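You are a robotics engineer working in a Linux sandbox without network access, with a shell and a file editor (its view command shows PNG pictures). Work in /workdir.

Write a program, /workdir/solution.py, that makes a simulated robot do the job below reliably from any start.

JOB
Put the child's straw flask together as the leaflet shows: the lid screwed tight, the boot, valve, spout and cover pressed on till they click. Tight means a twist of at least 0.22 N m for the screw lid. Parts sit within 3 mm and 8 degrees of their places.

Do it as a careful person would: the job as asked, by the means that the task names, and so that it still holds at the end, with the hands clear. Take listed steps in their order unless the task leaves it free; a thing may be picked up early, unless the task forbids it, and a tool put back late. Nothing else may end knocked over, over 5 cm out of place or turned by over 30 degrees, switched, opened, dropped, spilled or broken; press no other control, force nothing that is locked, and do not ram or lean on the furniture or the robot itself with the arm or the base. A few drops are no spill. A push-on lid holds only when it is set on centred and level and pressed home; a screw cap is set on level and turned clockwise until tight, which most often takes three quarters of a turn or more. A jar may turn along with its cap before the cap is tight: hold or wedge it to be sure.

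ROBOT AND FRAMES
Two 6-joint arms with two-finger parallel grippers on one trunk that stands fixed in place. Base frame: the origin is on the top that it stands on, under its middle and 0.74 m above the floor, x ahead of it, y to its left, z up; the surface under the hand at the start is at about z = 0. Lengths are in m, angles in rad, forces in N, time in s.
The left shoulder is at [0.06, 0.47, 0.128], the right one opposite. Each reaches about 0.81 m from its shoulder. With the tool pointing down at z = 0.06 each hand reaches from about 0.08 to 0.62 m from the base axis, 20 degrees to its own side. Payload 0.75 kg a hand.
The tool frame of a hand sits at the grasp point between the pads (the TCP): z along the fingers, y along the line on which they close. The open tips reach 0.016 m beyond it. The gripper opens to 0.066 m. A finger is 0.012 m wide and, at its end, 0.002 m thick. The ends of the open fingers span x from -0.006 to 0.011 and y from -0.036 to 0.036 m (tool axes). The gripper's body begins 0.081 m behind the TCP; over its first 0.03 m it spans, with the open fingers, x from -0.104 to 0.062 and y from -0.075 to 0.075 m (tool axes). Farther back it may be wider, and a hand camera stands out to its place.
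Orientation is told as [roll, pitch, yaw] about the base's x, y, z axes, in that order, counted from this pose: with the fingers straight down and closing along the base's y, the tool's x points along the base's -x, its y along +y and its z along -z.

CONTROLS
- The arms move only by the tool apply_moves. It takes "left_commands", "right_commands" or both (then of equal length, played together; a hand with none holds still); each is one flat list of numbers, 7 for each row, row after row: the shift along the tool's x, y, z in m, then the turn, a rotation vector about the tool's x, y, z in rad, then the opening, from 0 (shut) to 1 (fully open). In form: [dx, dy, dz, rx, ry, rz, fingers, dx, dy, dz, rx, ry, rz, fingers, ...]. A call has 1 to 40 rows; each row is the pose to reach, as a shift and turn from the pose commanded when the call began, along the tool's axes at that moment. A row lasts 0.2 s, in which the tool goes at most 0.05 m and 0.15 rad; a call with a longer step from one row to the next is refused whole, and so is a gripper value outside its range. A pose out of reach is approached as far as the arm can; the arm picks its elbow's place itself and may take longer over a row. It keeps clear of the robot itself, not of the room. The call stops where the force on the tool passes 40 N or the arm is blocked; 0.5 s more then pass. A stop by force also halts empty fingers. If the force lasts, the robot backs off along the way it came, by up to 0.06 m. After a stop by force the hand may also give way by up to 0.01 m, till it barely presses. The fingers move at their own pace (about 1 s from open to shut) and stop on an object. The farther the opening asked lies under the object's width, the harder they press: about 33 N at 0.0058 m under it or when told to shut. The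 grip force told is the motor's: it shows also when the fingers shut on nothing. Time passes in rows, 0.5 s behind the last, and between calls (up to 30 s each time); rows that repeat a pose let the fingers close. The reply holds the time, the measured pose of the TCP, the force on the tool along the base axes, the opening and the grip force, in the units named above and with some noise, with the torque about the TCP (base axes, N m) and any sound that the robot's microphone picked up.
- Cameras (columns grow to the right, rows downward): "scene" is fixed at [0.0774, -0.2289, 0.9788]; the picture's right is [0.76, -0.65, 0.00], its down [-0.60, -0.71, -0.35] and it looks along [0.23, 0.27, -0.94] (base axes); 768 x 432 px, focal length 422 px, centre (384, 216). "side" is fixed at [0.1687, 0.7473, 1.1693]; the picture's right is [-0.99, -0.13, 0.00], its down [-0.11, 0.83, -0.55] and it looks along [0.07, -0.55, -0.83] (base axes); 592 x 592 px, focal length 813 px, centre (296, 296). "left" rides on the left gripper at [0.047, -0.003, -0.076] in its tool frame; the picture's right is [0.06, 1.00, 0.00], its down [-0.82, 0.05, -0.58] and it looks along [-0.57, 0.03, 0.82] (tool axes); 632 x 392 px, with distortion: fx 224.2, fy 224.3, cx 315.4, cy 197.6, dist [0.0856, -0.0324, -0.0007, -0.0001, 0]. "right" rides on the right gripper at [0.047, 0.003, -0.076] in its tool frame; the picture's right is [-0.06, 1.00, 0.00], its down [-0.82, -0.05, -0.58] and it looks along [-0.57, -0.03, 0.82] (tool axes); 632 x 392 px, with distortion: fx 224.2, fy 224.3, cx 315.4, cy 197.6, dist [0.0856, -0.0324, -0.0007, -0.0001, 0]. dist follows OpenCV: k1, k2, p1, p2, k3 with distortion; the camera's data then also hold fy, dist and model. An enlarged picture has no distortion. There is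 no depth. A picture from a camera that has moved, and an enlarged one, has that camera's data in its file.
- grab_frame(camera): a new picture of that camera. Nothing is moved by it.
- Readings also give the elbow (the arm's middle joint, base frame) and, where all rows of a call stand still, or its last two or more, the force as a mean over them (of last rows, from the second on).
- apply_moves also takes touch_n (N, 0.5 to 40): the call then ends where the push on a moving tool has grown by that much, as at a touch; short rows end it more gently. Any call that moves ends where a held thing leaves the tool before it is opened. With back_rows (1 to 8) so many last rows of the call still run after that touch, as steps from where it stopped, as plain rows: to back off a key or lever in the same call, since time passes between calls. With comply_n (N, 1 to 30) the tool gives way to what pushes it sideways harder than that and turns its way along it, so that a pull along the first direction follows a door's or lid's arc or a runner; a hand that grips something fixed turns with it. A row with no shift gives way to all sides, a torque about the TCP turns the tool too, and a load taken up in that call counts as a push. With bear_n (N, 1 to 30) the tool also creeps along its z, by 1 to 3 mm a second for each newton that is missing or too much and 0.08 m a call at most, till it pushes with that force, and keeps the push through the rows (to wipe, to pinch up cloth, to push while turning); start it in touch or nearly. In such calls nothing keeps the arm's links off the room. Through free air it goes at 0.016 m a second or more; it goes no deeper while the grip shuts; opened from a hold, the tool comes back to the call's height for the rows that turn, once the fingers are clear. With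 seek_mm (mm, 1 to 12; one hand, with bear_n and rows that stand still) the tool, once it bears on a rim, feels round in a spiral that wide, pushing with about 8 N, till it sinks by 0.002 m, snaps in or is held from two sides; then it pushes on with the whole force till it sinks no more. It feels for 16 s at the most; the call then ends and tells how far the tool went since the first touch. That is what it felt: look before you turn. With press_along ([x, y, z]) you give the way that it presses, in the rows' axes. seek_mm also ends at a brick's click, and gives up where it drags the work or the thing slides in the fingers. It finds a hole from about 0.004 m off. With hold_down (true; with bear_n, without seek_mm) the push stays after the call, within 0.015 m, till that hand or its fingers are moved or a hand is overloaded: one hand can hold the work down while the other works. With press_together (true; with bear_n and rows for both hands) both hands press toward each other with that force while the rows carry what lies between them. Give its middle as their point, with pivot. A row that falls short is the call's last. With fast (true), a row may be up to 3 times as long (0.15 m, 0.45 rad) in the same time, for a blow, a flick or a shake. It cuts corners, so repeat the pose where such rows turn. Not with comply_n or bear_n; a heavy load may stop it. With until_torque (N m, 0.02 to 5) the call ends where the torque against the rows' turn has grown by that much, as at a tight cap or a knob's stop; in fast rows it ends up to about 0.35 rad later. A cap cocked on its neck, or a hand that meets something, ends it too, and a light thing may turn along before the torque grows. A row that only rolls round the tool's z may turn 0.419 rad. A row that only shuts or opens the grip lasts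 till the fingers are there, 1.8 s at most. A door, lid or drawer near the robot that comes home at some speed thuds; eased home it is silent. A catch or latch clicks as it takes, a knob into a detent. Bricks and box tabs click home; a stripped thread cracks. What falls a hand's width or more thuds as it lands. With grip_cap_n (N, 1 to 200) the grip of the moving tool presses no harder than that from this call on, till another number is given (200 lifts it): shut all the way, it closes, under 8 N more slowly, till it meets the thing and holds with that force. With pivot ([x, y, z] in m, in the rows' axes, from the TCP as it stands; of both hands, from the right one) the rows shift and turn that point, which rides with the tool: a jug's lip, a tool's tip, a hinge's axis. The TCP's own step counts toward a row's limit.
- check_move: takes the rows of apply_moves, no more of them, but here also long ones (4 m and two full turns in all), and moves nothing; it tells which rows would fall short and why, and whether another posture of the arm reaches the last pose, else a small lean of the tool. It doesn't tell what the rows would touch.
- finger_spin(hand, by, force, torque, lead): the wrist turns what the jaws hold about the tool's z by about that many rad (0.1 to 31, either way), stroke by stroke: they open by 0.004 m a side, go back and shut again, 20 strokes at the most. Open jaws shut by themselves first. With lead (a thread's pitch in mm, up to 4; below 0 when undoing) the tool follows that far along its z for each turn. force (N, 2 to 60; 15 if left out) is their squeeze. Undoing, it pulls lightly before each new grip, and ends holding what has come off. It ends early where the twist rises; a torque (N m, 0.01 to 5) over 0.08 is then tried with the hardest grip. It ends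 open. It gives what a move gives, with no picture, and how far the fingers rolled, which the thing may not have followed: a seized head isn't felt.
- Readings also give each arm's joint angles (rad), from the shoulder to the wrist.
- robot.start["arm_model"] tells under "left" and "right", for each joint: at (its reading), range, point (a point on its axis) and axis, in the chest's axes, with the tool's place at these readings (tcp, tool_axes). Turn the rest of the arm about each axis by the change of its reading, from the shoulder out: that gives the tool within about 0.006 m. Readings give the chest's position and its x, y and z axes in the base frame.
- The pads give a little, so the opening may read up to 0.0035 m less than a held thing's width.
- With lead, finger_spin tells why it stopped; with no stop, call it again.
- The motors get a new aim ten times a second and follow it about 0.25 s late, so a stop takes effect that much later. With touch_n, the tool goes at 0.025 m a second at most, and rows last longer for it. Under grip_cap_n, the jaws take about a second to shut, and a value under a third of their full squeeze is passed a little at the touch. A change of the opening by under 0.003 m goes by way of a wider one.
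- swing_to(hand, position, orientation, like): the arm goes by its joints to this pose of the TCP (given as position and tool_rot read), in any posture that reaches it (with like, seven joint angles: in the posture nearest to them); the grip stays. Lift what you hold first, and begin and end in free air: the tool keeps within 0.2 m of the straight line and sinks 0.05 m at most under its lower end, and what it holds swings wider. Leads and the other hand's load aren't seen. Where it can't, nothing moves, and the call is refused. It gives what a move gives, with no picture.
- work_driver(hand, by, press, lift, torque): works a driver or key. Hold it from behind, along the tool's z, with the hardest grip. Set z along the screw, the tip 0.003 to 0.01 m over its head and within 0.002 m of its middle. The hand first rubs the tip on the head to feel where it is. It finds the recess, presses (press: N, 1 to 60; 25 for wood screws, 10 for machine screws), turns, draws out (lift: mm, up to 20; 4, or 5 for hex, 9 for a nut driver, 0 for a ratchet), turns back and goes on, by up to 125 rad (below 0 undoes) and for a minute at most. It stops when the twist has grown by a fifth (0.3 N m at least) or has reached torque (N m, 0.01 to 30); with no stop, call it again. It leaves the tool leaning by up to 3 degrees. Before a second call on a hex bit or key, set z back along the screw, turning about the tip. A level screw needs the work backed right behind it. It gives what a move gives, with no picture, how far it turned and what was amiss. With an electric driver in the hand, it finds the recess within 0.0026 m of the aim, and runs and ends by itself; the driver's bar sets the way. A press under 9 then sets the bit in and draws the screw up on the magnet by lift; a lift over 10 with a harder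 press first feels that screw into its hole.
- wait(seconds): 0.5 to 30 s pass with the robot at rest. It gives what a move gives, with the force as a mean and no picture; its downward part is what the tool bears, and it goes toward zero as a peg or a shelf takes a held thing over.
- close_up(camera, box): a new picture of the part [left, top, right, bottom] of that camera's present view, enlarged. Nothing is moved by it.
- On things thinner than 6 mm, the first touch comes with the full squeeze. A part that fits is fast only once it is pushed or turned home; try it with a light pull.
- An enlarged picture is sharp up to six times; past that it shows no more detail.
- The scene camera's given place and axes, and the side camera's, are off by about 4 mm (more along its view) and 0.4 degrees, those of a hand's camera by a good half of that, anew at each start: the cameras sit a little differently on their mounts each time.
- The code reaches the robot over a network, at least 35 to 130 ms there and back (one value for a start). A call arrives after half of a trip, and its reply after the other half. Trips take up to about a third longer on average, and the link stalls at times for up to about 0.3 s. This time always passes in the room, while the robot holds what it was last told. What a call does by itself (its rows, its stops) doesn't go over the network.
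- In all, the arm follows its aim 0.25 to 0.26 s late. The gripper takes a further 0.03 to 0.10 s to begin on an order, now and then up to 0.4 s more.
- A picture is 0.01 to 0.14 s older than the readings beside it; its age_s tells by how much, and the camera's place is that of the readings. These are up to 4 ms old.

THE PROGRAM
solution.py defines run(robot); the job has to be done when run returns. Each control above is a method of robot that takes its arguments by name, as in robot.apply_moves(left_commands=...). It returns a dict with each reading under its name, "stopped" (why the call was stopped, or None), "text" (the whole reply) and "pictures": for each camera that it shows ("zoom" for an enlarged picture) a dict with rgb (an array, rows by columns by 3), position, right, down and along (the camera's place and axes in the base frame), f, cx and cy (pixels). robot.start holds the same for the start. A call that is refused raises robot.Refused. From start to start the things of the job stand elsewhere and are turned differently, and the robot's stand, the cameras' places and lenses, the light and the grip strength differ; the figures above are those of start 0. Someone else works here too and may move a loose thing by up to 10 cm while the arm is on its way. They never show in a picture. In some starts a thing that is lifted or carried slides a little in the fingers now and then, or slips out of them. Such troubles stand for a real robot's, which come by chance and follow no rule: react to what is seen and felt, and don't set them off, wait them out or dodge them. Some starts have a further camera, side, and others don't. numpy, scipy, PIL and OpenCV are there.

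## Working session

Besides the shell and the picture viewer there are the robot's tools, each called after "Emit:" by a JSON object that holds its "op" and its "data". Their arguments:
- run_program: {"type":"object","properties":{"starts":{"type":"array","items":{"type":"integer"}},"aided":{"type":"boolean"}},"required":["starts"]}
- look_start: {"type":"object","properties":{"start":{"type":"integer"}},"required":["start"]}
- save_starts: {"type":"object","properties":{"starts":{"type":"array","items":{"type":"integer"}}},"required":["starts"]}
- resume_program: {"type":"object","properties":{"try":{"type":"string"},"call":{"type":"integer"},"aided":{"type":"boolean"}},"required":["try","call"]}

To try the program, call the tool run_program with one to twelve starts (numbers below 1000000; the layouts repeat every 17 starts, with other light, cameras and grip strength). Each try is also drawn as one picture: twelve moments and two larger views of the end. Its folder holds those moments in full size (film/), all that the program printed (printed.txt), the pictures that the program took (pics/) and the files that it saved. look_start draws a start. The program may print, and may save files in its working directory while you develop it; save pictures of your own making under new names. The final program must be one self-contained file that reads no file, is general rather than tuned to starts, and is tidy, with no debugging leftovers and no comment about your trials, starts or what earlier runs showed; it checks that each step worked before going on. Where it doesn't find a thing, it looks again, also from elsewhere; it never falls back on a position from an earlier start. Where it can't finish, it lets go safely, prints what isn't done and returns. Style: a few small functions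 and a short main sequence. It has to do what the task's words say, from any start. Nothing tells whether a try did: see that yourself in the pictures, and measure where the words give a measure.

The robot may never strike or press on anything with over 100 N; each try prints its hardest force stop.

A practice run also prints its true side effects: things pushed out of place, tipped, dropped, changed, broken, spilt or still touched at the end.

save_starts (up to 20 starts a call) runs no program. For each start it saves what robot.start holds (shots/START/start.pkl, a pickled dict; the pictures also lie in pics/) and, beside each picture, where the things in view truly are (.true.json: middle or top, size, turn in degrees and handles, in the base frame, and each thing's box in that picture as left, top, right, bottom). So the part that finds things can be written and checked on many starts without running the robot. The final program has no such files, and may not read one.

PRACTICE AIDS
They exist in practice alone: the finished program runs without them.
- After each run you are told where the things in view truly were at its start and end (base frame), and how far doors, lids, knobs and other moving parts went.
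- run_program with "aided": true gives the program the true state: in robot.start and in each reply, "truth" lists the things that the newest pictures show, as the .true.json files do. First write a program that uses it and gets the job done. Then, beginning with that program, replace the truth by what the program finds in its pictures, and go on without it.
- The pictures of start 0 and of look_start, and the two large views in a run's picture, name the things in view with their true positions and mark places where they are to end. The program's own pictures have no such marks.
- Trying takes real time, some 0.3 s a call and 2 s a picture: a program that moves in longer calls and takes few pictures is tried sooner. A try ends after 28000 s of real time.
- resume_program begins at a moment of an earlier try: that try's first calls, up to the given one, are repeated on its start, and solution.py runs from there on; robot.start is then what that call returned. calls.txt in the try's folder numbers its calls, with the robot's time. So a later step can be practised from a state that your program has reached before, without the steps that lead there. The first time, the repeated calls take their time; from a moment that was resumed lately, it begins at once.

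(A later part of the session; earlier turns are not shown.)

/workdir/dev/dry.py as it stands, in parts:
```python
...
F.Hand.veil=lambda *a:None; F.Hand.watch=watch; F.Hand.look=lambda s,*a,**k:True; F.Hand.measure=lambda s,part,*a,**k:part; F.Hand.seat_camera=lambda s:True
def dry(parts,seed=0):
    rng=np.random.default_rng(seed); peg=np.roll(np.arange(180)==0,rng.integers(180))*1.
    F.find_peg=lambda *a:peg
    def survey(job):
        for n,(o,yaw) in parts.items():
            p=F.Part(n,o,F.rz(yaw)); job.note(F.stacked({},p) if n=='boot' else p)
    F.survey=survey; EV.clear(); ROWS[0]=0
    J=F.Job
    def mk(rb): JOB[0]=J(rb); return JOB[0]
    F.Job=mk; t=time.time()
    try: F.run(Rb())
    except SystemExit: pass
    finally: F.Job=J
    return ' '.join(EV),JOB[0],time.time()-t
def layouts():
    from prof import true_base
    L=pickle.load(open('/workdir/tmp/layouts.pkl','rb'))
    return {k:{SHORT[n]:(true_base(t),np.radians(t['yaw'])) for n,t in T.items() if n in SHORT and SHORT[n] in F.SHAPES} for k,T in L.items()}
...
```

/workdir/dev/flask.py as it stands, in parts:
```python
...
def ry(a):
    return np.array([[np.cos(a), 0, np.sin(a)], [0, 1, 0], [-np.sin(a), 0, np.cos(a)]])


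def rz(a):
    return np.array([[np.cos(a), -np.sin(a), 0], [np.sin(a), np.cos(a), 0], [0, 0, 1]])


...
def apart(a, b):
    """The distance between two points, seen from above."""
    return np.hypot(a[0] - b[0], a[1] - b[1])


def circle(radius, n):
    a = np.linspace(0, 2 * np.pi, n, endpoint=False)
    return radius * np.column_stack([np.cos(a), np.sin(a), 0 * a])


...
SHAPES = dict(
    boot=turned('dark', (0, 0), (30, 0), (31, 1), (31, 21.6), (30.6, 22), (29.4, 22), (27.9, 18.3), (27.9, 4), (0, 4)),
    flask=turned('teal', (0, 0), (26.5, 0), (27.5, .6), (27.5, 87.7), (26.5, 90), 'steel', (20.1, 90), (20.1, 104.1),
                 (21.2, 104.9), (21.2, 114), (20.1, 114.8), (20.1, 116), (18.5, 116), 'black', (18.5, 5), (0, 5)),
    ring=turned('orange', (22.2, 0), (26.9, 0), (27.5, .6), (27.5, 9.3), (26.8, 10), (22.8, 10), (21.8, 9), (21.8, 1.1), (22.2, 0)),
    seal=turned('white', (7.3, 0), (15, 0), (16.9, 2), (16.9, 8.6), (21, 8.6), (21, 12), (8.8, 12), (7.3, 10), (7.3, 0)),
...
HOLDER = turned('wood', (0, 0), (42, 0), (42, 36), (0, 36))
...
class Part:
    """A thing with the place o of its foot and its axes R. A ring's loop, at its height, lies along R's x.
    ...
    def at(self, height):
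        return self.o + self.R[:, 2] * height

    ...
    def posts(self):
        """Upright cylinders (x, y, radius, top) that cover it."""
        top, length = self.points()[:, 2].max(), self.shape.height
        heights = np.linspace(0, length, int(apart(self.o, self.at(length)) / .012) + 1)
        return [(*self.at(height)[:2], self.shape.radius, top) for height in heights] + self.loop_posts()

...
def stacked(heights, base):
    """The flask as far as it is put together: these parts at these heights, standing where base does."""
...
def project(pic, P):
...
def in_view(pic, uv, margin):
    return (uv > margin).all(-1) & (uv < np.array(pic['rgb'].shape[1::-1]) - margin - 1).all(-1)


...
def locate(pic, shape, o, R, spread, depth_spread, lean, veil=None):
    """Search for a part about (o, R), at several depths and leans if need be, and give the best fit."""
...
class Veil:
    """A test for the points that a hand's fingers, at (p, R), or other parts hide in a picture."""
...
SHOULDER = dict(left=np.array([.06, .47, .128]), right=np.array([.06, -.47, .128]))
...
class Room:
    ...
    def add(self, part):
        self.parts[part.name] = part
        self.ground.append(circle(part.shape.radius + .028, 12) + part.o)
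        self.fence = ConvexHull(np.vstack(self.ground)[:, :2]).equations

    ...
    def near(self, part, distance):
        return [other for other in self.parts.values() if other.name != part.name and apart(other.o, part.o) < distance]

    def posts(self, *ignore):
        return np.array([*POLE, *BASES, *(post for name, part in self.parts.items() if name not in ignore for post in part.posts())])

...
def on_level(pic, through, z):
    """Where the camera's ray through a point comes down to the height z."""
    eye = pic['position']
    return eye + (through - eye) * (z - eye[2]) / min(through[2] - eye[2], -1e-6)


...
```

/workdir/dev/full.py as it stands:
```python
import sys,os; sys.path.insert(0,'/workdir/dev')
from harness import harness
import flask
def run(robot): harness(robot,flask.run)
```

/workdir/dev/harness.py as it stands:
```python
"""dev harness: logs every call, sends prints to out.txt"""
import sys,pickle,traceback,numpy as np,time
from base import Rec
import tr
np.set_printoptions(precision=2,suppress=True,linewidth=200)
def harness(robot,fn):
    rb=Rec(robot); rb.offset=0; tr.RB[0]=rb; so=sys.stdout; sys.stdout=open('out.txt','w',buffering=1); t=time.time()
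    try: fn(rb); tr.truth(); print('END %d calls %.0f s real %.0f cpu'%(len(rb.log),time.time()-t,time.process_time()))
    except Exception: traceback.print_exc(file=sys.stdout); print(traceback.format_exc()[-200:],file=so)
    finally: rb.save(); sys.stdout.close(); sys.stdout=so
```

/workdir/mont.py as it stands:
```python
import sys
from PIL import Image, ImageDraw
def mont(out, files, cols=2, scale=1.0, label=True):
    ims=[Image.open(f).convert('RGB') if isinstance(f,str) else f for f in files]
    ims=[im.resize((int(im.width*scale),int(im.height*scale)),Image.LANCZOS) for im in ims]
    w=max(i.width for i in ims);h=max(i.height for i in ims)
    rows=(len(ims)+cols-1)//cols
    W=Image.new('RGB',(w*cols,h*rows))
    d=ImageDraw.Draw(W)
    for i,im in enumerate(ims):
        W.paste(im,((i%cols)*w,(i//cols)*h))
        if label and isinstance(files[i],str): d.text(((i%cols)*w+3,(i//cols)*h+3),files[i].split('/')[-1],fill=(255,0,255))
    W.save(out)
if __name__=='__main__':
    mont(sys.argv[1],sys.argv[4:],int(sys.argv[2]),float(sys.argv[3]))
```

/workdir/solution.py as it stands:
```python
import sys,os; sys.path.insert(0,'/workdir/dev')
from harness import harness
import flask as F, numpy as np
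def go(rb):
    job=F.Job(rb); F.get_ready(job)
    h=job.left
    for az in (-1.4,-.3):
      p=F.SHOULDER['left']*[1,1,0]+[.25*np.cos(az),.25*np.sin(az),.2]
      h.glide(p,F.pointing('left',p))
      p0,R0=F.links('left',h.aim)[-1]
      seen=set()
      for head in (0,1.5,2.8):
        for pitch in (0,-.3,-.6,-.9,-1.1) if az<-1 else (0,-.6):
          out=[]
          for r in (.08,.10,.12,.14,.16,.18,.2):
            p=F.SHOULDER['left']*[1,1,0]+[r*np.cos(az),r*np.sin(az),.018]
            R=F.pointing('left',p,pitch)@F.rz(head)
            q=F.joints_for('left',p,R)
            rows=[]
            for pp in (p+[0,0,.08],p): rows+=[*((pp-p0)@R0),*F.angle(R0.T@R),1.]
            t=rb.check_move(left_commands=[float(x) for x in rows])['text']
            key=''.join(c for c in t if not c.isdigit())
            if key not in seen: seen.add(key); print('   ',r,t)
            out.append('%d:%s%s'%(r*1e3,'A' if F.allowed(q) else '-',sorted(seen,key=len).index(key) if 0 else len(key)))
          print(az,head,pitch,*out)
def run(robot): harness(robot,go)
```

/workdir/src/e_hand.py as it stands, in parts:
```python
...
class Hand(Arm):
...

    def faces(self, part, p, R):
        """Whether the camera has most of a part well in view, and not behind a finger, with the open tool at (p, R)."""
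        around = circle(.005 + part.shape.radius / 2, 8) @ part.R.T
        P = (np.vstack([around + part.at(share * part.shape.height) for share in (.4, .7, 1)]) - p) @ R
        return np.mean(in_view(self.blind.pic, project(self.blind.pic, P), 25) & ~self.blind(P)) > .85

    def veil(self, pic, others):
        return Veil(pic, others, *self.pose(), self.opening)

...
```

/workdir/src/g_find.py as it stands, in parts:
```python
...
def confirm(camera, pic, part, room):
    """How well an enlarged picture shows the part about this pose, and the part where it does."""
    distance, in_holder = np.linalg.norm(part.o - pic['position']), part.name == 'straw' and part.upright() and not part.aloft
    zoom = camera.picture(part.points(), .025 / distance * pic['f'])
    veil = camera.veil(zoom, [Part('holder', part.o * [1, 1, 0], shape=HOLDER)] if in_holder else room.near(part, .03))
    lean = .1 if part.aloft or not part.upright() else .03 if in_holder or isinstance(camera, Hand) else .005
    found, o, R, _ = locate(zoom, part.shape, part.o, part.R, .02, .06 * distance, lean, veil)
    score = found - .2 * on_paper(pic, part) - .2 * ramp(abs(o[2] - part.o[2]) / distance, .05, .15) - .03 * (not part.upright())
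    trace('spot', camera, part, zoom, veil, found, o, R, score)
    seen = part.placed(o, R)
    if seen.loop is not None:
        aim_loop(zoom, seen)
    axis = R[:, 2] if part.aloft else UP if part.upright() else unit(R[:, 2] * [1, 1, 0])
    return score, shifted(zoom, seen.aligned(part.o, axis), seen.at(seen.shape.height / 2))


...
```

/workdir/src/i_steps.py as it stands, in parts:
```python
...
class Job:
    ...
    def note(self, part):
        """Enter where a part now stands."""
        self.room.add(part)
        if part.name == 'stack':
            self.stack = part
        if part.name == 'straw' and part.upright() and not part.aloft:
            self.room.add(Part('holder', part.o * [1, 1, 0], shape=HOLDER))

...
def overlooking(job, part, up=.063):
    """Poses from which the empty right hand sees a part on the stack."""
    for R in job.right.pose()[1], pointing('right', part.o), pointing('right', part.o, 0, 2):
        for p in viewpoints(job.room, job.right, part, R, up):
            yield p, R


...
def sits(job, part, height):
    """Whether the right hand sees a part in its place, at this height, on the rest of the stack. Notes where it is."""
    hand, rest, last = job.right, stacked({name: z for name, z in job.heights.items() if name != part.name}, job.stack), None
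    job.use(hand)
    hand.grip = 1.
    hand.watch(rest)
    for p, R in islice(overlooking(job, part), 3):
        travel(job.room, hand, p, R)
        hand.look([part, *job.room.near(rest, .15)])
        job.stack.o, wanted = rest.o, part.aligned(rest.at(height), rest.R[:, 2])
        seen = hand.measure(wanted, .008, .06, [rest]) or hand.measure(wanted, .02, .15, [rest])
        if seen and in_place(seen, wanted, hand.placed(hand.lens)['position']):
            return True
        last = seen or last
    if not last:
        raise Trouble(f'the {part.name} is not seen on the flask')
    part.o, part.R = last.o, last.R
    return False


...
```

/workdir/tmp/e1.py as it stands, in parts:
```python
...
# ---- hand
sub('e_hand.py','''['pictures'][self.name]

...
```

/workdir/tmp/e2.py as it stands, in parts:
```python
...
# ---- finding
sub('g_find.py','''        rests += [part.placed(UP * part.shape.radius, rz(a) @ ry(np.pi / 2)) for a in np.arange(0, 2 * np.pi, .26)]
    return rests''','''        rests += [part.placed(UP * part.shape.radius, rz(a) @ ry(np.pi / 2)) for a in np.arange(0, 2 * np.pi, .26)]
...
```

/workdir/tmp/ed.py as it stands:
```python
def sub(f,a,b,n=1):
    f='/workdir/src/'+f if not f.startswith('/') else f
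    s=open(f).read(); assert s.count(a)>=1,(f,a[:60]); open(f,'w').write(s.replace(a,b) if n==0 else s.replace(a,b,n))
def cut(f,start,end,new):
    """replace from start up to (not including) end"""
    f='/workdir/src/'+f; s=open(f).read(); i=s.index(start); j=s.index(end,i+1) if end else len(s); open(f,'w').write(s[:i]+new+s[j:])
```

```bash
cd /workdir && cp dev/full.py solution.py; cut -c1-420 runs/030_start0/out.txt
```

```text
    0.08 left hand would fall short: row 1, 2 (row 1: the arm would meet the robot's body; short by 0.019 m and 0.0 rad; no clear posture reaches the last pose from here)
    0.12 left hand would fall short: row 2 (row 2: the arm would meet the robot's body; short by 0.066 m and 0.0 rad; no clear posture reaches the last pose from here; it does with the tool turned by [0.297, 0.436, 0.0] rad about the base axes)
    0.14 every row is in reach
-1.4 0 0 80:-152 100:-152 120:-217 140:A21 160:A21 180:A21 200:A21
    0.12 left hand would fall short: row 1, 2 (row 1: the arm would meet the robot's body; short by 0.004 m and 0.0 rad; another posture of the arm reaches the last pose)
-1.4 0 -0.3 80:-152 100:A152 120:A152 140:A21 160:A21 180:A21 200:A21
    0.12 left hand would fall short: row 2 (row 2: the arm would meet the robot's body; short by 0.082 m and 0.017 rad; another posture of the arm reaches the last pose)
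-1.4 0 -0.6 80:A152 100:A152 120:A150 140:A21 160:A21 180:A21 200:A21
-1.4 0 -0.9 80:A152 100:A152 120:A150 140:A21 160:A21 180:A21 200:A21
    0.1 left hand would fall short: row 1, 2 (row 1: the arm would meet the robot's body; short by 0.006 m and 0.035 rad; no clear posture reaches the last pose from here; it does with the tool turned by [0.524, 0.087, 0.0] rad about the base axes)
-1.4 0 -1.1 80:A152 100:A219 120:A150 140:A21 160:A21 180:A21 200:A21
-1.4 1.5 0 80:-152 100:-152 120:-152 140:A152 160:A217 180:A21 200:A21
    0.12 left hand would fall short: row 2 (row 2: the arm would meet the robot's body; short by 0.078 m and 0.0 rad; no clear posture reaches the last pose from here)
-1.4 1.5 -0.3 80:-152 100:A152 120:A150 140:A150 160:A21 180:A21 200:A21
-1.4 1.5 -0.6 80:A152 100:A150 120:A150 140:A217 160:A21 180:A21 200:A21
-1.4 1.5 -0.9 80:A152 100:A150 120:A150 140:A217 160:A21 180:A21 200:A21
-1.4 1.5 -1.1 80:A152 100:A152 120:A150 140:A21 160:A21 180:A21 200:A21
-1.4 2.8 0 80:-152 100:-152 120:-150 140:A217 160:A21 180:A21 200:A21
    0.12 left hand would fall short: row 2 (row 2: the arm would meet the robot's body; short by 0.08 m and 0.0 rad; no clear posture reaches the last pose from here; it does with the tool turned by [0.262, -0.436, -0.157] rad about the base axes)
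-1.4 2.8 -0.3 80:-152 100:A152 120:A219 140:A21 160:A21 180:A21 200:A21
-1.4 2.8 -0.6 80:A152 100:A152 120:A219 140:A21 160:A21 180:A21 200:A21
-1.4 2.8 -0.9 80:A152 100:A152 120:A150 140:A21 160:A21 180:A21 200:A21
-1.4 2.8 -1.1 80:A152 100:A152 120:A150 140:A21 160:A21 180:A21 200:A21
    0.08 left hand would fall short: row 1, 2 (row 1: the arm would meet the robot's body; short by 0.014 m and 0.0 rad; no clear posture reaches the last pose from here)
    0.12 left hand would fall short: row 1, 2 (row 1: the arm would meet the robot's body; short by 0.005 m and 0.0 rad; no clear posture reaches the last pose from here; it does with the tool turned by [0.471, 0.244, 0.0] rad about the base axes)
    0.14 every row is in reach
-0.3 0 0 80:-152 100:-152 120:-219 140:A21 160:A21 180:A21 200:A21
    0.12 left hand would fall short: row 2 (row 2: the arm would meet the robot's body; short by 0.082 m and 0.017 rad; another posture of the arm reaches the last pose)
-0.3 0 -0.6 80:A152 100:A152 120:A150 140:A21 160:A21 180:A21 200:A21
    0.16 left hand would fall short: row 2 (row 2: the arm would meet the robot's body; short by 0.061 m and 0.0 rad; no clear posture reaches the last pose from here; it does with the tool turned by [0.122, 0.506, 0.0] rad about the base axes)
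-0.3 1.5 0 80:-152 100:-152 120:-152 140:A152 160:A217 180:A21 200:A21
    0.1 left hand would fall short: row 2 (row 2: the arm would meet the robot's body; short by 0.081 m and 0.017 rad; no clear posture reaches the last pose from here)
-0.3 1.5 -0.6 80:A152 100:A150 120:A150 140:A150 160:A21 180:A21 200:A21
    0.14 left hand would fall short: row 2 (row 2: the arm would meet the robot's body; short by 0.033 m and 0.0 rad; no clear posture reaches the last pose from here; it does with the tool turned by [-0.192, 0.175, 0.0] rad about the base axes)
-0.3 2.8 0 80:-152 100:-152 120:-150 140:A218 160:A21 180:A21 200:A21
    0.12 left hand would fall short: row 2 (row 2: the arm would meet the robot's body; short by 0.077 m and 0.0 rad; no clear posture reaches the last pose from here; it does with the tool turned by [0.227, 0.017, -0.14] rad about the base axes)
-0.3 2.8 -0.6 80:A152 100:A152 120:A218 140:A21 160:A21 180:A21 200:A21
END 154 calls 61 s real 1 cpu
```

```bash
cd /workdir && for d in runs/029_*; do echo $d $(grep -h -B0 "  peg\|STEP find\|STEP mount valve" $d/out.txt | sed 's/== STEP//; s/ t=.*//; s/.*  peg/peg/' | tr '\n' '|'); done; grep -n -A14 "STEP find_lid" runs/029_start12/out.txt | cut -c1-150; grep -A40 "STEP mount straw" runs/029_start11/out.txt | cut -c1-150 | tail -22
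```

```text
runs/029_start10 find_lid_peg c242|--|peg 58 0.75 0.45|--| mount valve c276|--|peg 58 0.87 0.34|
runs/029_start102
runs/029_start103 find_lid_peg c260|--|peg 56 0.91 0.43|--| mount valve c294|--|peg 102 0.88 0.32|
runs/029_start11 find_lid_peg c215|--|peg 322 0.86 0.46|--| mount valve c256|--|peg 320 0.84 0.31|
runs/029_start110 find_lid_peg c213|--|peg 8 0.65 0.51|--| mount valve c245|--|peg 18 0.77 0.28|
runs/029_start12 find_lid_peg c208|--|peg 340 0.65 0.64|--|peg 338 0.84 0.38|--| mount valve c247|--|peg 338 0.79 0.23|
runs/029_start13 find_lid_peg c210|--|peg 166 0.62 0.59|--|peg 190 0.84 0.4|--| mount valve c248|--|peg 190 0.84 0.22|
runs/029_start14 find_lid_peg c239|--|peg 132 0.92 0.46|--| mount valve c272|--|peg 138 0.86 0.44|
runs/029_start4 find_lid_peg c230|--|peg 352 0.93 0.49|--| mount valve c264|--|peg 350 0.79 0.27|
runs/029_start6 find_lid_peg c214|--|peg 344 0.9 0.33|--| mount valve c252|--|peg 340 0.86 0.19|
117:== STEP find_lid_peg c208 t=366
118- look#53 c210 r stack 0.82 [0.3,0.4,-0.4,-0.2,-4.3] s14 chi 0.8
119- look#54 c212 r stack 0.87 [-0.5,-0.3,0.5,-0.4,3.0] s5 chi 2.5
120-  peg 340 0.65 0.64
121- look#55 c214 r stack 0.82 [0.4,-0.4,0.2,-0.4,-2.9] s14 chi 0.3
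122- look#56 c216 r stack 0.83 [-0.5,0.4,-0.1,0.1,3.0] s4 chi 2.7
123-  peg 338 0.84 0.38
124-   truth flask(277,-237,4) lid(277,-237,106)
125-== STEP mount straw c217 t=379
126- look#57 c219 r straw 0.99 [-0.0,-3.3,-6.3,7.4,-26.5] s20 chi 9.5
127- look#58 c221 r straw 0.98 [2.0,0.0,-1.5,0.7,-8.8] s6 chi 3.4
128-  settle x4 last [0.6,0.4,-1.0]
129- SHUT c225 right straw [399.0,-339.0,3.0] pitch 0.04 q6 -0.0 F[-0.1, 0.5, 8.4] T[-0.01, 0.09, 0.0] open 10.6 grip 26  
130- hold#59 c227 r straw 0.99 [-4.0,-4.7,0.5,-33.2,26.9] s12
131- look#60 c228 r stack 0.85 [0.3,0.0,0.6,-2.2,-2.7] s14 chi 0.5
 look#74 c254 r stack 0.85 [-0.2,-0.3,0.1,-0.1,-1.4] s4 chi 0.9
 hold#75 c255 r straw 0.89 [1.7,0.4,-4.2,-1.0,4.3] s8
  sits straw [ 0.6  0.  -0.8] 0.2
   truth straw(158,-204,21) flask(158,-204,4)
== STEP mount valve c256 t=423
 look#76 c259 r valve 0.98 [-3.5,5.4,1.8,-1.5,-3.5] s20 chi 2.9
 look#77 c261 r valve 1.00 [-0.5,-0.2,0.2,-0.7,-2.4] s5 chi 1.9
  settle x5 last [0.4,-0.2,0.4]
 SHUT c266 right valve [429.0,-363.0,0.0] pitch 0.30 q6 -1.9 F[0.6, 1.7, 6.6] T[-0.1, 0.09, -0.06] open 10.6 grip 33  
 hold#78 c269 r valve 0.99 [-1.1,0.4,-1.7,-2.0,-7.4] s12
 look#79 c270 r stack 0.86 [-1.1,-1.0,0.2,-4.5,1.5] s14 chi 0.8
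 look#80 c272 r stack 0.88 [0.6,0.7,-0.1,2.4,1.4] s5 chi 2.1
  peg 320 0.84 0.31
 hold#81 c274 r valve 1.00 [-0.5,0.1,-0.3,-2.0,1.0] s12
 look#82 c275 r stack 0.92 [0.5,0.9,-0.2,1.7,-2.5] s4 chi 6.6
  settle x5 last [-0.3,-0.5,0.2]
 lower c281 0.138 [0.4,-0.4,-1.9] F[0.0, -1.0, 13.7] T[-0.07, -0.01, 0.05] open 10.6 grip 33  
 lower c282 8 [0.1,-0.5,-1.8] F[0.4, 1.1, 4.1] T[0.04, -0.19, -0.01] open 10.6 grip 33  
 lower c283 14 [-0.7,-0.6,-1.8] F[-1.6, -1.1, -2.0] T[0.15, -0.14, -0.04] open 10.6 grip 33 snap 
   truth flask(159,-205,4 TILT2) valve(145,-213,140 TILT3)
== STEP mount spout c286 t=471
 look#83 c288 r spout 0.99 [1.4,-3.1,-0.1,-1.0,-1.3] s19 chi 0.3
```

```bash
cd /workdir && grep -A7 "STEP find_lid" runs/029_start13/out.txt runs/029_start110/out.txt | cut -c1-120; rm -f tmp/a.png; python3 mont.py tmp/a.png 3 0.8 runs/029_start12/v/05[345].jpg $(grep -A2 "STEP find_lid" runs/029_start13/out.txt | grep -o "look#[0-9]*" | sed 's/look#//' | xargs printf "runs/029_start13/v/%03d.jpg ") $(grep -A1 "STEP find_lid" runs/029_start110/out.txt | grep -o "look#[0-9]*" | sed 's/look#//' | xargs printf "runs/029_start110/v/%03d.jpg ")
```

```text
runs/029_start13/out.txt:== STEP find_lid_peg c210 t=389
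runs/029_start13/out.txt- look#59 c212 r stack 0.87 [0.4,0.7,-1.0,1.3,1.4] s14 chi 0.7
runs/029_start13/out.txt- look#60 c214 r stack 0.89 [-0.3,-0.5,0.6,1.0,2.8] s4 chi 2.6
runs/029_start13/out.txt-  peg 166 0.62 0.59
runs/029_start13/out.txt- look#61 c216 r stack 0.86 [-0.3,-0.3,0.1,-1.0,-0.1] s14 chi 0.0
runs/029_start13/out.txt- look#62 c218 r stack 0.88 [0.2,0.0,0.1,0.1,3.1] s4 chi 1.0
runs/029_start13/out.txt-  peg 190 0.84 0.4
runs/029_start13/out.txt-   truth flask(237,-128,4) lid(237,-128,106)
--
runs/029_start110/out.txt:== STEP find_lid_peg c213 t=412
runs/029_start110/out.txt- look#58 c215 r stack 0.82 [-0.0,0.4,-0.9,2.9,2.5] s14 chi 1.0
runs/029_start110/out.txt- look#59 c217 r stack 0.89 [0.0,-0.2,0.0,1.3,2.9] s4 chi 0.9
runs/029_start110/out.txt-  peg 8 0.65 0.51
runs/029_start110/out.txt-   truth flask(198,-78,4) lid(198,-78,106)
runs/029_start110/out.txt-== STEP mount straw c218 t=419
runs/029_start110/out.txt- look#60 c220 r straw 0.99 [6.3,-5.8,-5.9,-2.8,-25.1] s22 chi 8.3
runs/029_start110/out.txt- look#61 c222 r straw 0.97 [1.8,0.4,-1.0,1.6,-12.3] s6 chi 1.2
```

View /workdir/tmp/a.png

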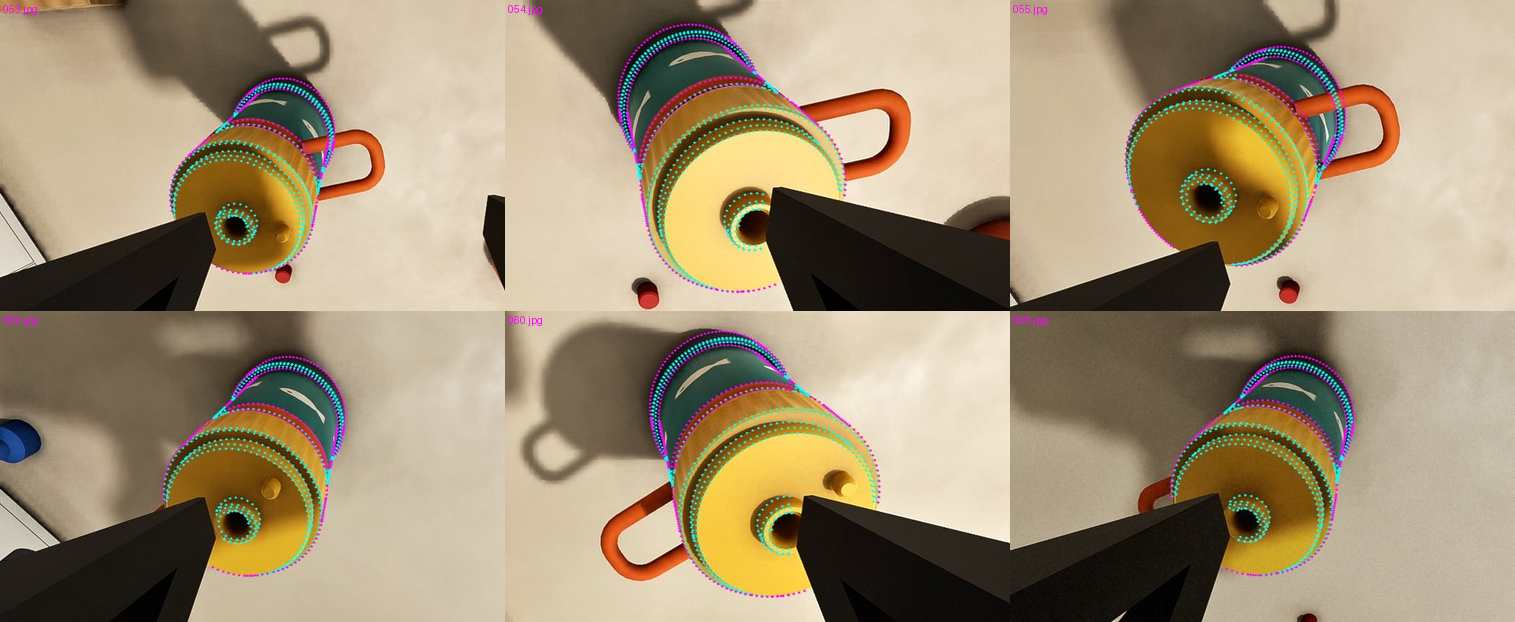

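```bash
cd /workdir && cp -r src tmp/src_029 && python3 - <<'E'
import sys; sys.path.insert(0,'/workdir/tmp')
from ed import *
cut('e_hand.py','    def faces(self','    def veil(self','''    def faces(self, part, p, R):
        """Whether the camera sees a part's top, and most of the rest, past the open fingers with the tool at (p, R)."""
        around = circle(.005 + part.shape.radius / 2, 12) @ part.R.T
        P = (np.vstack([around + part.at(share * part.shape.height) for share in (1, .7, .4)]) - p) @ R
        clear = in_view(self.blind.pic, project(self.blind.pic, P), 25) & ~self.blind(P)
        return clear[:12].all() and clear.mean() > .85

''')
sub('g_find.py',"""    veil = camera.veil(zoom, [Part('holder', part.o * [1, 1, 0], shape=HOLDER)] if in_holder else room.near(part, .03))
""","""    stacked_with = [other for other in room.near(part, .03) if other.aloft or part.aloft]
    veil = camera.veil(zoom, [Part('holder', part.o * [1, 1, 0], shape=HOLDER)] if in_holder else stacked_with)
""")
sub('i_steps.py',"islice(overlooking(job, part), 3)","islice(overlooking(job, part), 5)")
E
cat tmp/ed.py; python3 dev/build.py; sed -n 1,12p src/e_hand.py | head -5; grep -n "def faces" -A9 src/e_hand.py
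cat > dev/dry2.py <<'E'
"""perturbed dry runs: python3 dev/dry2.py move|lie seed0 seed1"""
import sys; sys.path.insert(0,'/workdir/dev')
from dry import *
import dry as D
L=layouts()
def case(kind,seed):
    rng=np.random.default_rng(seed); k=seed%17; parts={n:(np.array(o,float),F.rz(y)) for n,(o,y) in L[k].items()}
    names=[n for n in parts if n!='straw'] if kind=='move' else ['flask','straw','straw','spout','valve','cover']
    n=names[rng.integers(len(names))]; o,R=parts[n]
    others=np.array([*F.POLE,*[q for m,(p,S) in parts.items() if m!=n for q in F.Part(m,p,S).posts()],(*parts['straw'][0][:2],.042,.036)])
    while True:
        a=rng.uniform(0,6.28); d=rng.uniform(.05,.1); new=o+[d*np.cos(a),d*np.sin(a),0]; S=R
        if kind=='lie':
            t=rng.uniform(); new=new*t+(1-t)*np.array([.24,-.15,0])+[*rng.normal(0,.04,2),0]; S=F.rz(rng.uniform(0,6.28))@F.ry(np.pi/2); new[2]=F.SHAPES[n].radius
        P=np.array(F.Part(n,new,S).posts())
        gap=(np.hypot(P[:,None,0]-others[:,0],P[:,None,1]-others[:,1])-P[:,None,2]-others[:,2]).min()
        if gap>.012 and min(F.apart(q,s) for s in F.SHOULDER.values() for q in P)>.14 and new[0]<max(.5,o[0]) and abs(new[1])<.55 and new[0]>min(o[0],0): break
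    parts[n]=(new,S)
    return k,n,parts,gap
def go(kind,seed):
    k,n,parts,gap=case(kind,seed)
    ev,job,t=dry(parts,seed,L[k]['straw'][0])
    return '%s %d L%d %s(%.0f,%.0f) az%.1f gap %.0f %.0fs: %s'%('FAIL' if 'TROUBLE' in ev else 'ok',seed,k,n,*parts[n][0][:2]*1e3,np.arctan2(parts[n][1][1,2],parts[n][1][0,2]),gap*1e3,t,ev)
if __name__=='__main__':
    for seed in (range(int(sys.argv[2]),int(sys.argv[3])) if len(sys.argv)==4 else map(int,sys.argv[2].split(','))): print(go(sys.argv[1],seed),flush=True)
E
python3 - <<'E'
s=open('/workdir/dev/dry.py').read()
s=s.replace("def dry(parts,seed=0):","def dry(parts,seed=0,holder=None):")
s=s.replace("p=F.Part(n,o,F.rz(yaw)); job.note(F.stacked({},p) if n=='boot' else p)","p=F.Part(n,o,F.rz(yaw) if np.ndim(yaw)==0 else yaw); job.note(F.stacked({},p) if n=='boot' else p)\n        if holder is not None: job.room.add(F.Part('holder',holder*np.array([1,1,0]),shape=F.HOLDER))")
open('/workdir/dev/dry.py','w').write(s)
E
export OMP_NUM_THREADS=1 OPENBLAS_NUM_THREADS=1
(python3 dev/dry2.py lie 0 40 > tmp/o2 2>&1 &) ; python3 dev/dry.py | cut -c1-260
```

```text
def sub(f,a,b,n=1):
    f='/workdir/src/'+f if not f.startswith('/') else f
    s=open(f).read(); assert s.count(a)>=1,(f,a[:60]); open(f,'w').write(s.replace(a,b) if n==0 else s.replace(a,b,n))
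def cut(f,start,end,new):
    """replace from start up to (not including) end"""
    f='/workdir/src/'+f; s=open(f).read(); i=s.index(start); j=s.index(end,i+1) if end else len(s); open(f,'w').write(s[:i]+new+s[j:])

# ---------------------------------------------------------------- an arm with its camera

def zoom_on(robot, camera, pic, points, margin):
    """An enlarged picture of these points, which pic tells where to find; None if they are out of view."""
52:    def faces(self, part, p, R):
53-        """Whether the camera sees a part's top, and most of the rest, past the open fingers with the tool at (p, R)."""
54-        around = circle(.005 + part.shape.radius / 2, 12) @ part.R.T
55-        P = (np.vstack([around + part.at(share * part.shape.height) for share in (1, .7, .4)]) - p) @ R
56-        clear = in_view(self.blind.pic, project(self.blind.pic, P), 25) & ~self.blind(P)
57-        return clear[:12].all() and clear.mean() > .85
58-
59-    def veil(self, pic, others):
60-        return Veil(pic, others, *self.pose(), self.opening)
61-
0 [ 195. -146.] 12s 1944 rows flask:r0.0 ring:l0.3 ring:r0.0 seal:l0.0 seal:r0.0 lid:l0.0 lid:r0.0 stack:r0.0 swing swing straw:r0.0 valve:l0.3 valve:r0.0 spout:r0.3 cover:r0.0
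1 [ 178. -160.] 12s 1934 rows stack:r0.2 flask:l0.0 flask:r0.0 ring:l0.0 ring:r0.0 seal:l0.0 seal:r0.0 lid:r0.0 stack:r0.0 swing swing straw:r0.0 valve:r0.3 spout:r0.0 cover:r0.0
2 [ 178. -140.] 14s 1953 rows spout:r0.0 stack:r0.2 flask:l0.3 flask:r0.0 ring:l0.0 ring:r0.0 seal:r0.5 lid:r0.0 stack:r0.0 swing swing straw:r0.0 valve:r0.0 spout:r0.0 cover:r0.1
3 [ 265. -178.] 12s 1725 rows flask:r0.0 ring:l0.1 ring:r0.0 seal:l0.3 seal:r0.0 lid:r0.0 stack:r0.0 swing swing straw:r0.0 valve:r0.0 spout:r0.0 cover:r0.0
4 [ 178. -160.] 11s 1661 rows stack:r0.0 flask:r0.3 ring:l0.0 ring:r0.0 seal:r0.0 lid:r0.0 stack:r0.0 swing swing straw:r0.0 valve:r0.3 spout:r0.3 cover:r0.0
5 [ 238. -160.] 14s 1628 rows lid:r0.0 cover:r0.0 stack:r0.4 flask:r0.0 ring:r0.6 seal:r0.5 lid:r0.0 stack:r0.0 swing swing straw:r0.0 valve:r0.3 spout:r0.0 cover:r0.0
6 [ 178. -120.] 13s 1713 rows stack:r0.2 flask:l0.5 flask:r0.0 ring:r0.0 seal:r0.3 lid:r0.0 stack:r0.0 swing swing straw:r0.0 valve:r0.3 spout:r0.0 cover:r0.0
7 [178. -80.] 28s 1889 rows stack:r0.0 flask:r0.5 ring:l0.5 ring:r0.0 seal:l0.4 seal:r0.0 lid:r0.0 stack:r0.0 swing swing straw:r0.0 valve:r0.0 spout:r0.0 cover:r0.0
8 [198. -80.] 12s 1750 rows stack:l0.0 flask:r0.0 ring:l0.3 ring:r0.0 seal:r0.0 lid:r0.0 stack:r0.0 swing swing straw:r0.0 valve:r0.0 spout:r0.0 cover:r0.0
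9 [ 218. -160.] 8s 1649 rows cover:r0.0 stack:r0.0 flask:r0.3 ring:l0.0 ring:r0.0 seal:r0.5 lid:r0.0 stack:r0.0 swing swing straw:r0.0 valve:r0.5 spout:r0.0 cover:r0.0
10 [ 298. -160.] 8s 1736 rows stack:r0.0 flask:r0.6 !2 ring:l0.0 ring:r0.0 seal:l0.0 seal:r0.0 lid:r0.5 stack:r0.0 swing swing straw:r0.0 valve:r0.0 spout:r0.3 cover:r0.0
11 [ 158. -200.] 15s 1645 rows stack:r0.3 flask:r0.0 ring:r0.0 seal:l0.0 seal:r0.0 lid:r0.0 stack:r0.0 swing swing straw:r0.0 valve:r0.3 spout:r0.0 cover:r0.0
12 [ 275. -233.] 8s 1440 rows cover:r0.0 flask:r0.0 ring:r0.2 seal:r0.3 lid:r0.4 stack:r0.0 swing swing straw:r0.0 valve:r0.0 spout:r0.3 cover:r0.0
13 [ 238. -120.] 11s 1743 rows stack:r0.0 flask:r0.6 !2 ring:l0.0 ring:r0.0 seal:r0.3 lid:r0.0 stack:r0.0 swing swing straw:r0.0 valve:r0.0 spout:r0.0 cover:r0.0
14 [ 198. -120.] 13s 1831 rows stack:r0.0 flask:l0.0 flask:r0.0 ring:l0.3 ring:r0.0 seal:r0.3 lid:r0.0 stack:r0.0 swing swing straw:r0.0 valve:r0.3 spout:r0.0 cover:r0.0
15 [ 198. -140.] 13s 1835 rows stack:r0.0 flask:l0.4 flask:r0.0 ring:l0.5 ring:r0.0 seal:r0.0 lid:r0.0 stack:r0.0 swing swing straw:r0.0 valve:r0.6 spout:r0.0 cover:r0.2
16 [ 178. -180.] 21s 1888 rows cover:r0.0 stack:r0.0 flask:r0.0 ring:r0.5 seal:l0.0 seal:r0.0 lid:l0.0 lid:r0.0 stack:r0.0 swing swing straw:r0.3 valve:r0.3 spout:r0.3 cover:r0.0
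```

```bash
cd /workdir && cat dev/base.py | sed -n '/^class Rec/,/^[a-z]/p' | head -30; cat > dev/inject.py <<'E'
"""practice only: let a carried part go in mid-move, to exercise the recovery"""
import os,numpy as np,flask as F,tr
def arm(plan):
    """plan: list of (part, n-th travel with it in the hand, share of the way)"""
    plan=list(plan); count={}; flag=[]
    travel=F.travel
    def hooked(room,hand,p,R):
        if hand.held:
            n=hand.held.name; count[n]=count.get(n,0)+1
            for item in plan:
                if item[0]==n and item[1]==count[n]: flag.append((hand,item[2]))
        try: travel(room,hand,p,R)
        finally: flag.clear()
    F.travel=hooked
    rb=tr.RB[0]; plain=rb.apply_moves
    def apply_moves(**k):
        if not flag: return plain(**k)
        hand,share=flag.pop(); key=hand.side+'_commands'; rows=np.array(k[key]).reshape(-1,7); i=int(len(rows)*share)
        rows=np.vstack([rows,rows[-1:],rows[-1:],rows[-1:]])[:i+3][:40]; rows[i:,6]=min(1,(hand.held.facts.width+.012)/.066)
        r=plain(**{key:rows.ravel().tolist()}); print('## DROPPED',hand.held.name,tr.c(),r[hand.side+'_position'],r.get('heard'))
        r=plain(**{key:[0.]*14}); r['stopped']='the held thing left the tool'
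        return r
    rb.apply_moves=apply_moves
def start(): return int(os.getcwd().split('start')[-1])
E
cat tmp/o2 | cut -c1-330
```

```text
class Rec:
    """Logs every call and reply."""
    def __init__(s,robot):
        s.r=robot; s.log=[('start',{},s.slim(robot.start))]; s.last=robot.start; s.start=robot.start; s.Refused=robot.Refused
    def slim(s,r):
        d=dict(r); d['pictures']={c:{k:v for k,v in p.items() if k!='rgb'} for c,p in r.get('pictures',{}).items()}; return d
    def __getattr__(s,n):
        def f(**k):
            r=getattr(s.r,n)(**k); s.log.append((n,k,s.slim(r)))
            if 'left_position' in r: s.last=r
            return r
        return f
    def save(s): pickle.dump(s.log,open('log.pkl','wb'))
def pose(r,h): return np.array(r[h+'_position']),rpy2R(r[h+'_tool_rot'])
ok 0 L0 cover(277,-60) az-0.9 gap 57 17s: stack:r0.0 flask:r0.0 ring:l0.3 ring:r0.0 seal:l0.0 seal:r0.0 lid:l0.0 lid:r0.0 stack:r0.0 swing swing straw:r0.0 valve:l0.3 valve:r0.0 spout:r0.3 cover:r0.2
ok 1 L1 straw(242,-132) az2.1 gap 14 39s: stack:r0.2 flask:l0.6 flask:r0.0 ring:l0.5 ring:r0.0 seal:l0.6 seal:r0.0 lid:r0.0 stack:r0.0 swing swing straw:r0.3 valve:r0.3 spout:r0.0 cover:r0.0
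no hand can bring the cover
FAIL 2 L2 cover(295,-108) az1.2 gap 61 25s: spout:r0.0 stack:r0.2 flask:l0.3 flask:r0.0 ring:l0.0 ring:r0.0 seal:r0.5 lid:r0.0 stack:r0.0 swing swing straw:r0.0 valve:r0.0 spout:r0.0 cover:r0.2 !1 stack:r0.0 stack:r0.0 stack:r0.0 stack:r0.0 TROUBLE no hand can bring the cover ['attempt', 'mount', 'fetch']
ok 3 L3 valve(210,7) az3.0 gap 16 15s: flask:r0.0 ring:l0.1 ring:r0.0 seal:l0.3 seal:r0.0 lid:r0.0 stack:r0.0 swing swing straw:r0.0 valve:r0.5 spout:r0.0 cover:r0.0
ok 4 L4 valve(314,-50) az2.7 gap 33 14s: stack:r0.0 flask:r0.3 ring:l0.0 ring:r0.0 seal:r0.0 lid:r0.0 stack:r0.0 swing swing straw:r0.0 valve:r0.6 valve:r0.0 spout:r0.3 cover:r0.0
ok 5 L5 valve(314,-141) az2.6 gap 85 16s: lid:r0.0 cover:r0.0 stack:r0.4 flask:r0.0 ring:r0.6 seal:r0.5 lid:r0.0 stack:r0.0 swing swing straw:r0.0 stack:r0.0 valve:r0.5 spout:r0.0 cover:r0.0
no hand can bring the straw
FAIL 6 L6 straw(191,-210) az-1.5 gap 18 17s: stack:r0.2 flask:l0.5 flask:r0.0 ring:r0.0 seal:r0.3 lid:r0.0 stack:r0.0 swing swing straw:r0.1 straw:r0.3 straw:r0.4 straw:r0.3 straw:r0.4 TROUBLE no hand can bring the straw ['attempt', 'mount', 'fetch']
no hand gets at the ring
FAIL 7 L7 cover(111,-196) az-2.4 gap 107 3s: stack:r0.0 flask:r0.5 TROUBLE no hand gets at the ring ['attempt', 'mount', 'fetch', 'move_aside']
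ok 8 L8 valve(243,-15) az2.7 gap 39 12s: lid:r0.0 stack:r0.2 flask:r0.0 ring:l0.3 ring:r0.0 seal:r0.0 lid:r0.0 stack:r0.0 swing swing straw:r0.0 valve:r0.2 spout:r0.0 cover:r0.0
ok 9 L9 straw(393,-231) az-2.5 gap 41 9s: cover:r0.0 stack:r0.0 flask:r0.3 ring:l0.0 ring:r0.0 seal:r0.5 lid:r0.0 stack:r0.0 swing swing straw:r0.3 valve:r0.5 spout:r0.0 cover:r0.0
no hand can bring the valve
FAIL 10 L10 valve(251,-112) az-2.0 gap 40 32s: valve:r0.0 stack:r0.0 flask:r0.6 !2 ring:l0.5 ring:r0.0 seal:l0.4 seal:r0.0 lid:r0.5 stack:r0.0 swing swing straw:r0.0 valve:r0.0 valve:r0.0 valve:r0.0 valve:r0.0 valve:r0.0 TROUBLE no hand can bring the valve ['attempt', 'mount', 'fetch']
ok 11 L11 flask(245,-173) az-2.5 gap 51 17s: flask:r0.0 stack:r0.3 flask:r0.0 ring:r0.0 seal:l0.0 seal:r0.0 lid:r0.0 stack:r0.0 swing swing straw:r0.0 valve:r0.3 spout:r0.0 cover:r0.0
no hand gets at the lid
FAIL 12 L12 spout(189,39) az0.7 gap 27 3s: stack:r0.0 flask:r0.0 ring:r0.2 seal:r0.3 TROUBLE no hand gets at the lid ['attempt', 'mount', 'fetch', 'move_aside']
ok 13 L13 cover(301,-178) az-2.4 gap 37 13s: stack:r0.0 flask:r0.6 !2 ring:l0.3 ring:r0.0 seal:r0.3 lid:r0.0 stack:r0.0 swing swing straw:r0.0 valve:r0.0 spout:r0.0 cover:r0.5
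```

```bash
cd /workdir && cat > tmp/t9.py <<'E'
import sys,json,glob,numpy as np; sys.path.insert(0,'/workdir/dev')
import flask as F
from PIL import Image
F.trace=lambda *a:0
def load(f):
    d=json.load(open(f+'.json')); d={k:(np.array(v) if isinstance(v,list) else v) for k,v in d.items()}; d['rgb']=np.array(Image.open(f+'.png').convert('RGB')); return d
d='runs/029_start102/pics/'
fs=sorted(glob.glob(d+'*_zoom.json'))
for f in fs:
    n=int(f.split('/')[-1][:3])
    if not 60<n<76: continue
    pic=load(f[:-5]); 
    if pic['position'][2]<.8: continue
    mid=F.on_level(pic,pic['position']+pic['along']+((384-pic['cx'])*pic['right']+(216-pic['cy'])*pic['down'])/pic['f'],.005)
    r=F.locate(pic,F.SHAPES['ring'],mid*[1,1,0],F.LEVEL,.02,.06,.005,F.Veil(pic,[]))
    print(n,(mid*1e3).round(),round(r[0],2),(r[1]*1e3).round())
E
python3 tmp/t9.py
```

```text
75 [ 210. -150.    5.] 0.71 [ 214. -156.   50.]
```

```bash
cd /workdir && export OMP_NUM_THREADS=1 OPENBLAS_NUM_THREADS=1; sed -i 's/if not 60<n<76: continue/if not 5<n<100: continue/' tmp/t9.py && python3 tmp/t9.py | awk '{printf "%s | ", $0}'; sed -i "s/    ev,job,t=dry(parts,seed,L\[k\]\['straw'\]\[0\])/    ev,job,t=dry(parts,seed,L[k]['straw'][0],L[k][n][0])/" dev/dry2.py; python3 - <<'E'
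s=open('/workdir/dev/dry.py').read()
s=s.replace("holder=None):","holder=None,was=None):").replace("        if holder is not None:","        if was is not None: job.room.ground.append(F.circle(.045,12)+was)\n        if holder is not None:")
open('/workdir/dev/dry.py','w').write(s)
E
timeout 560 python3 dev/dry2.py move 0 45 > tmp/o1 2>&1; grep -c ^ok tmp/o1 tmp/o2; grep -h FAIL tmp/o1 tmp/o2 | sed 's/stack:r0.0 swing swing/../' | cut -c1-300
```

```text
9 [ 210. -150.    5.] 0.64 [ 202. -142.   98.] | 10 [227.  37.   5.] 0.64 [226.  32.  41.] | 11 [181. 337.   5.] 0.87 [171. 335.  -7.] | 12 [435. 178.   5.] 0.46 [438. 177.  -2.] | 13 [308. 204.   5.] 0.58 [304. 199.  22.] | 14 [ 506. -275.    5.] 0.52 [ 501. -294.  -47.] | 15 [664. 152.   5.] 0.27 [674. 159. -22.] | 16 [510. 145.   5.] 0.35 [529. 130. -17.] | 17 [252.  88.   5.] 0.32 [267.  82. -51.] | 18 [337.  19.   5.] 0.46 [328.  16.  41.] | 75 [ 210. -150.    5.] 0.71 [ 214. -156.   50.] | 76 [176. 335.   5.] 0.12 [167. 335.  27.] | 77 [102. 369.   5.] 0.73 [ 88. 366. -12.] | 78 [346.  26.   5.] 0.45 [328.  16.  40.] | 79 [436. 176.   5.] 0.49 [455. 190. -67.] | 80 [307. 206.   5.] 0.6 [303. 198.  24.] | 81 [ 507. -277.    5.] 0.52 [ 507. -298.  -65.] | 82 [510. 145.   5.] 0.35 [538. 135. -40.] | 83 [251.  91.   5.] 0.16 [246. 102. -53.] | 84 [333.  20.   5.] 0.45 [325.  15.  22.] | tmp/o1:41
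tmp/o2:27
FAIL 33 L16 cover(97,-32) az0.0 gap 22 9s: flask:r0.0 flask:r0.0 flask:r0.0 flask:r0.0 flask:r0.0 flask:r0.0 flask:r0.0 flask:r0.0 TROUBLE the place for the work does not come clear ['attempt', 'mount', 'fetch', 'clear_site']
FAIL 38 L4 ring(221,383) az0.0 gap 247 1s: stack:r0.0 flask:r0.3 TROUBLE no hand gets at the ring ['attempt', 'mount', 'fetch', 'move_aside']
FAIL 2 L2 cover(295,-108) az1.2 gap 61 25s: spout:r0.0 stack:r0.2 flask:l0.3 flask:r0.0 ring:l0.0 ring:r0.0 seal:r0.5 lid:r0.0 .. straw:r0.0 valve:r0.0 spout:r0.0 cover:r0.2 !1 stack:r0.0 stack:r0.0 stack:r0.0 stack:r0.0 TROUBLE no hand can bring the cover ['attempt', 'mount', 'fetch']
FAIL 6 L6 straw(191,-210) az-1.5 gap 18 17s: stack:r0.2 flask:l0.5 flask:r0.0 ring:r0.0 seal:r0.3 lid:r0.0 .. straw:r0.1 straw:r0.3 straw:r0.4 straw:r0.3 straw:r0.4 TROUBLE no hand can bring the straw ['attempt', 'mount', 'fetch']
FAIL 7 L7 cover(111,-196) az-2.4 gap 107 3s: stack:r0.0 flask:r0.5 TROUBLE no hand gets at the ring ['attempt', 'mount', 'fetch', 'move_aside']
FAIL 10 L10 valve(251,-112) az-2.0 gap 40 32s: valve:r0.0 stack:r0.0 flask:r0.6 !2 ring:l0.5 ring:r0.0 seal:l0.4 seal:r0.0 lid:r0.5 .. straw:r0.0 valve:r0.0 valve:r0.0 valve:r0.0 valve:r0.0 valve:r0.0 TROUBLE no hand can bring the valve ['attempt', 'mount', 'fetch']
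FAIL 12 L12 spout(189,39) az0.7 gap 27 3s: stack:r0.0 flask:r0.0 ring:r0.2 seal:r0.3 TROUBLE no hand gets at the lid ['attempt', 'mount', 'fetch', 'move_aside']
FAIL 20 L3 cover(214,-438) az2.2 gap 121 9s: flask:r0.0 ring:l0.1 ring:r0.0 seal:l0.3 seal:r0.0 lid:r0.0 .. straw:r0.0 valve:r0.0 spout:r0.0 TROUBLE no hand gets at the cover ['attempt', 'mount', 'fetch', 'move_aside']
FAIL 21 L4 straw(309,-266) az-0.0 gap 12 14s: stack:r0.0 flask:r0.3 ring:l0.0 ring:r0.0 seal:r0.0 lid:r0.0 .. cover:r0.0 valve:r0.3 stack:r0.0 stack:r0.0 stack:r0.0 TROUBLE no hand can bring the straw ['attempt', 'mount', 'fetch']
FAIL 22 L5 valve(356,-124) az-0.9 gap 119 16s: cover:r0.0 stack:r0.4 flask:r0.0 ring:r0.6 seal:r0.5 lid:r0.0 .. straw:r0.0 stack:r0.0 valve:l0.6 valve:r0.0 valve:r0.0 valve:r0.0 TROUBLE no hand can bring the valve ['attempt', 'mount', 'fetch']
FAIL 27 L10 flask(364,94) az-0.9 gap 44 9s: stack:r0.0 lid:l0.4 valve:r0.0 seal:l0.0 spout:r0.3 TROUBLE no hand gets at the flask ['attempt', 'mount', 'fetch', 'move_aside']
FAIL 29 L12 cover(221,-122) az2.5 gap 38 9s: cover:r0.4 flask:r0.0 ring:r0.2 seal:r0.3 cover:r0.0 cover:r0.0 cover:r0.0 cover:r0.0 cover:r0.0 TROUBLE no hand can bring the lid ['attempt', 'mount', 'fetch']
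FAIL 36 L2 straw(216,-187) az3.0 gap 38 18s: spout:r0.0 valve:r0.0 stack:r0.2 flask:l0.3 flask:r0.0 ring:l0.0 ring:r0.0 ring:r0.0 ring:r0.0 ring:r0.0 ring:r0.0 ring:r0.0 ring:r0.0 ring:r0.0 TROUBLE the place for the work does not come clear ['attempt', 'mount', 'fetch', 'clear_site']
FAIL 38 L4 straw(205,-229) az-1.7 gap 25 14s: stack:r0.0 flask:r0.3 ring:l0.0 ring:r0.0 seal:r0.0 lid:r0.0 .. straw:r0.2 straw:r0.3 straw:r0.1 straw:r0.0 straw:r0.0 TROUBLE no hand can bring the straw ['attempt', 'mount', 'fetch']
FAIL 39 L5 cover(217,11) az1.3 gap 31 3s: lid:r0.0 valve:r0.5 TROUBLE no hand gets at the cover ['attempt', 'mount', 'fetch', 'clear_site', 'move_aside']
```

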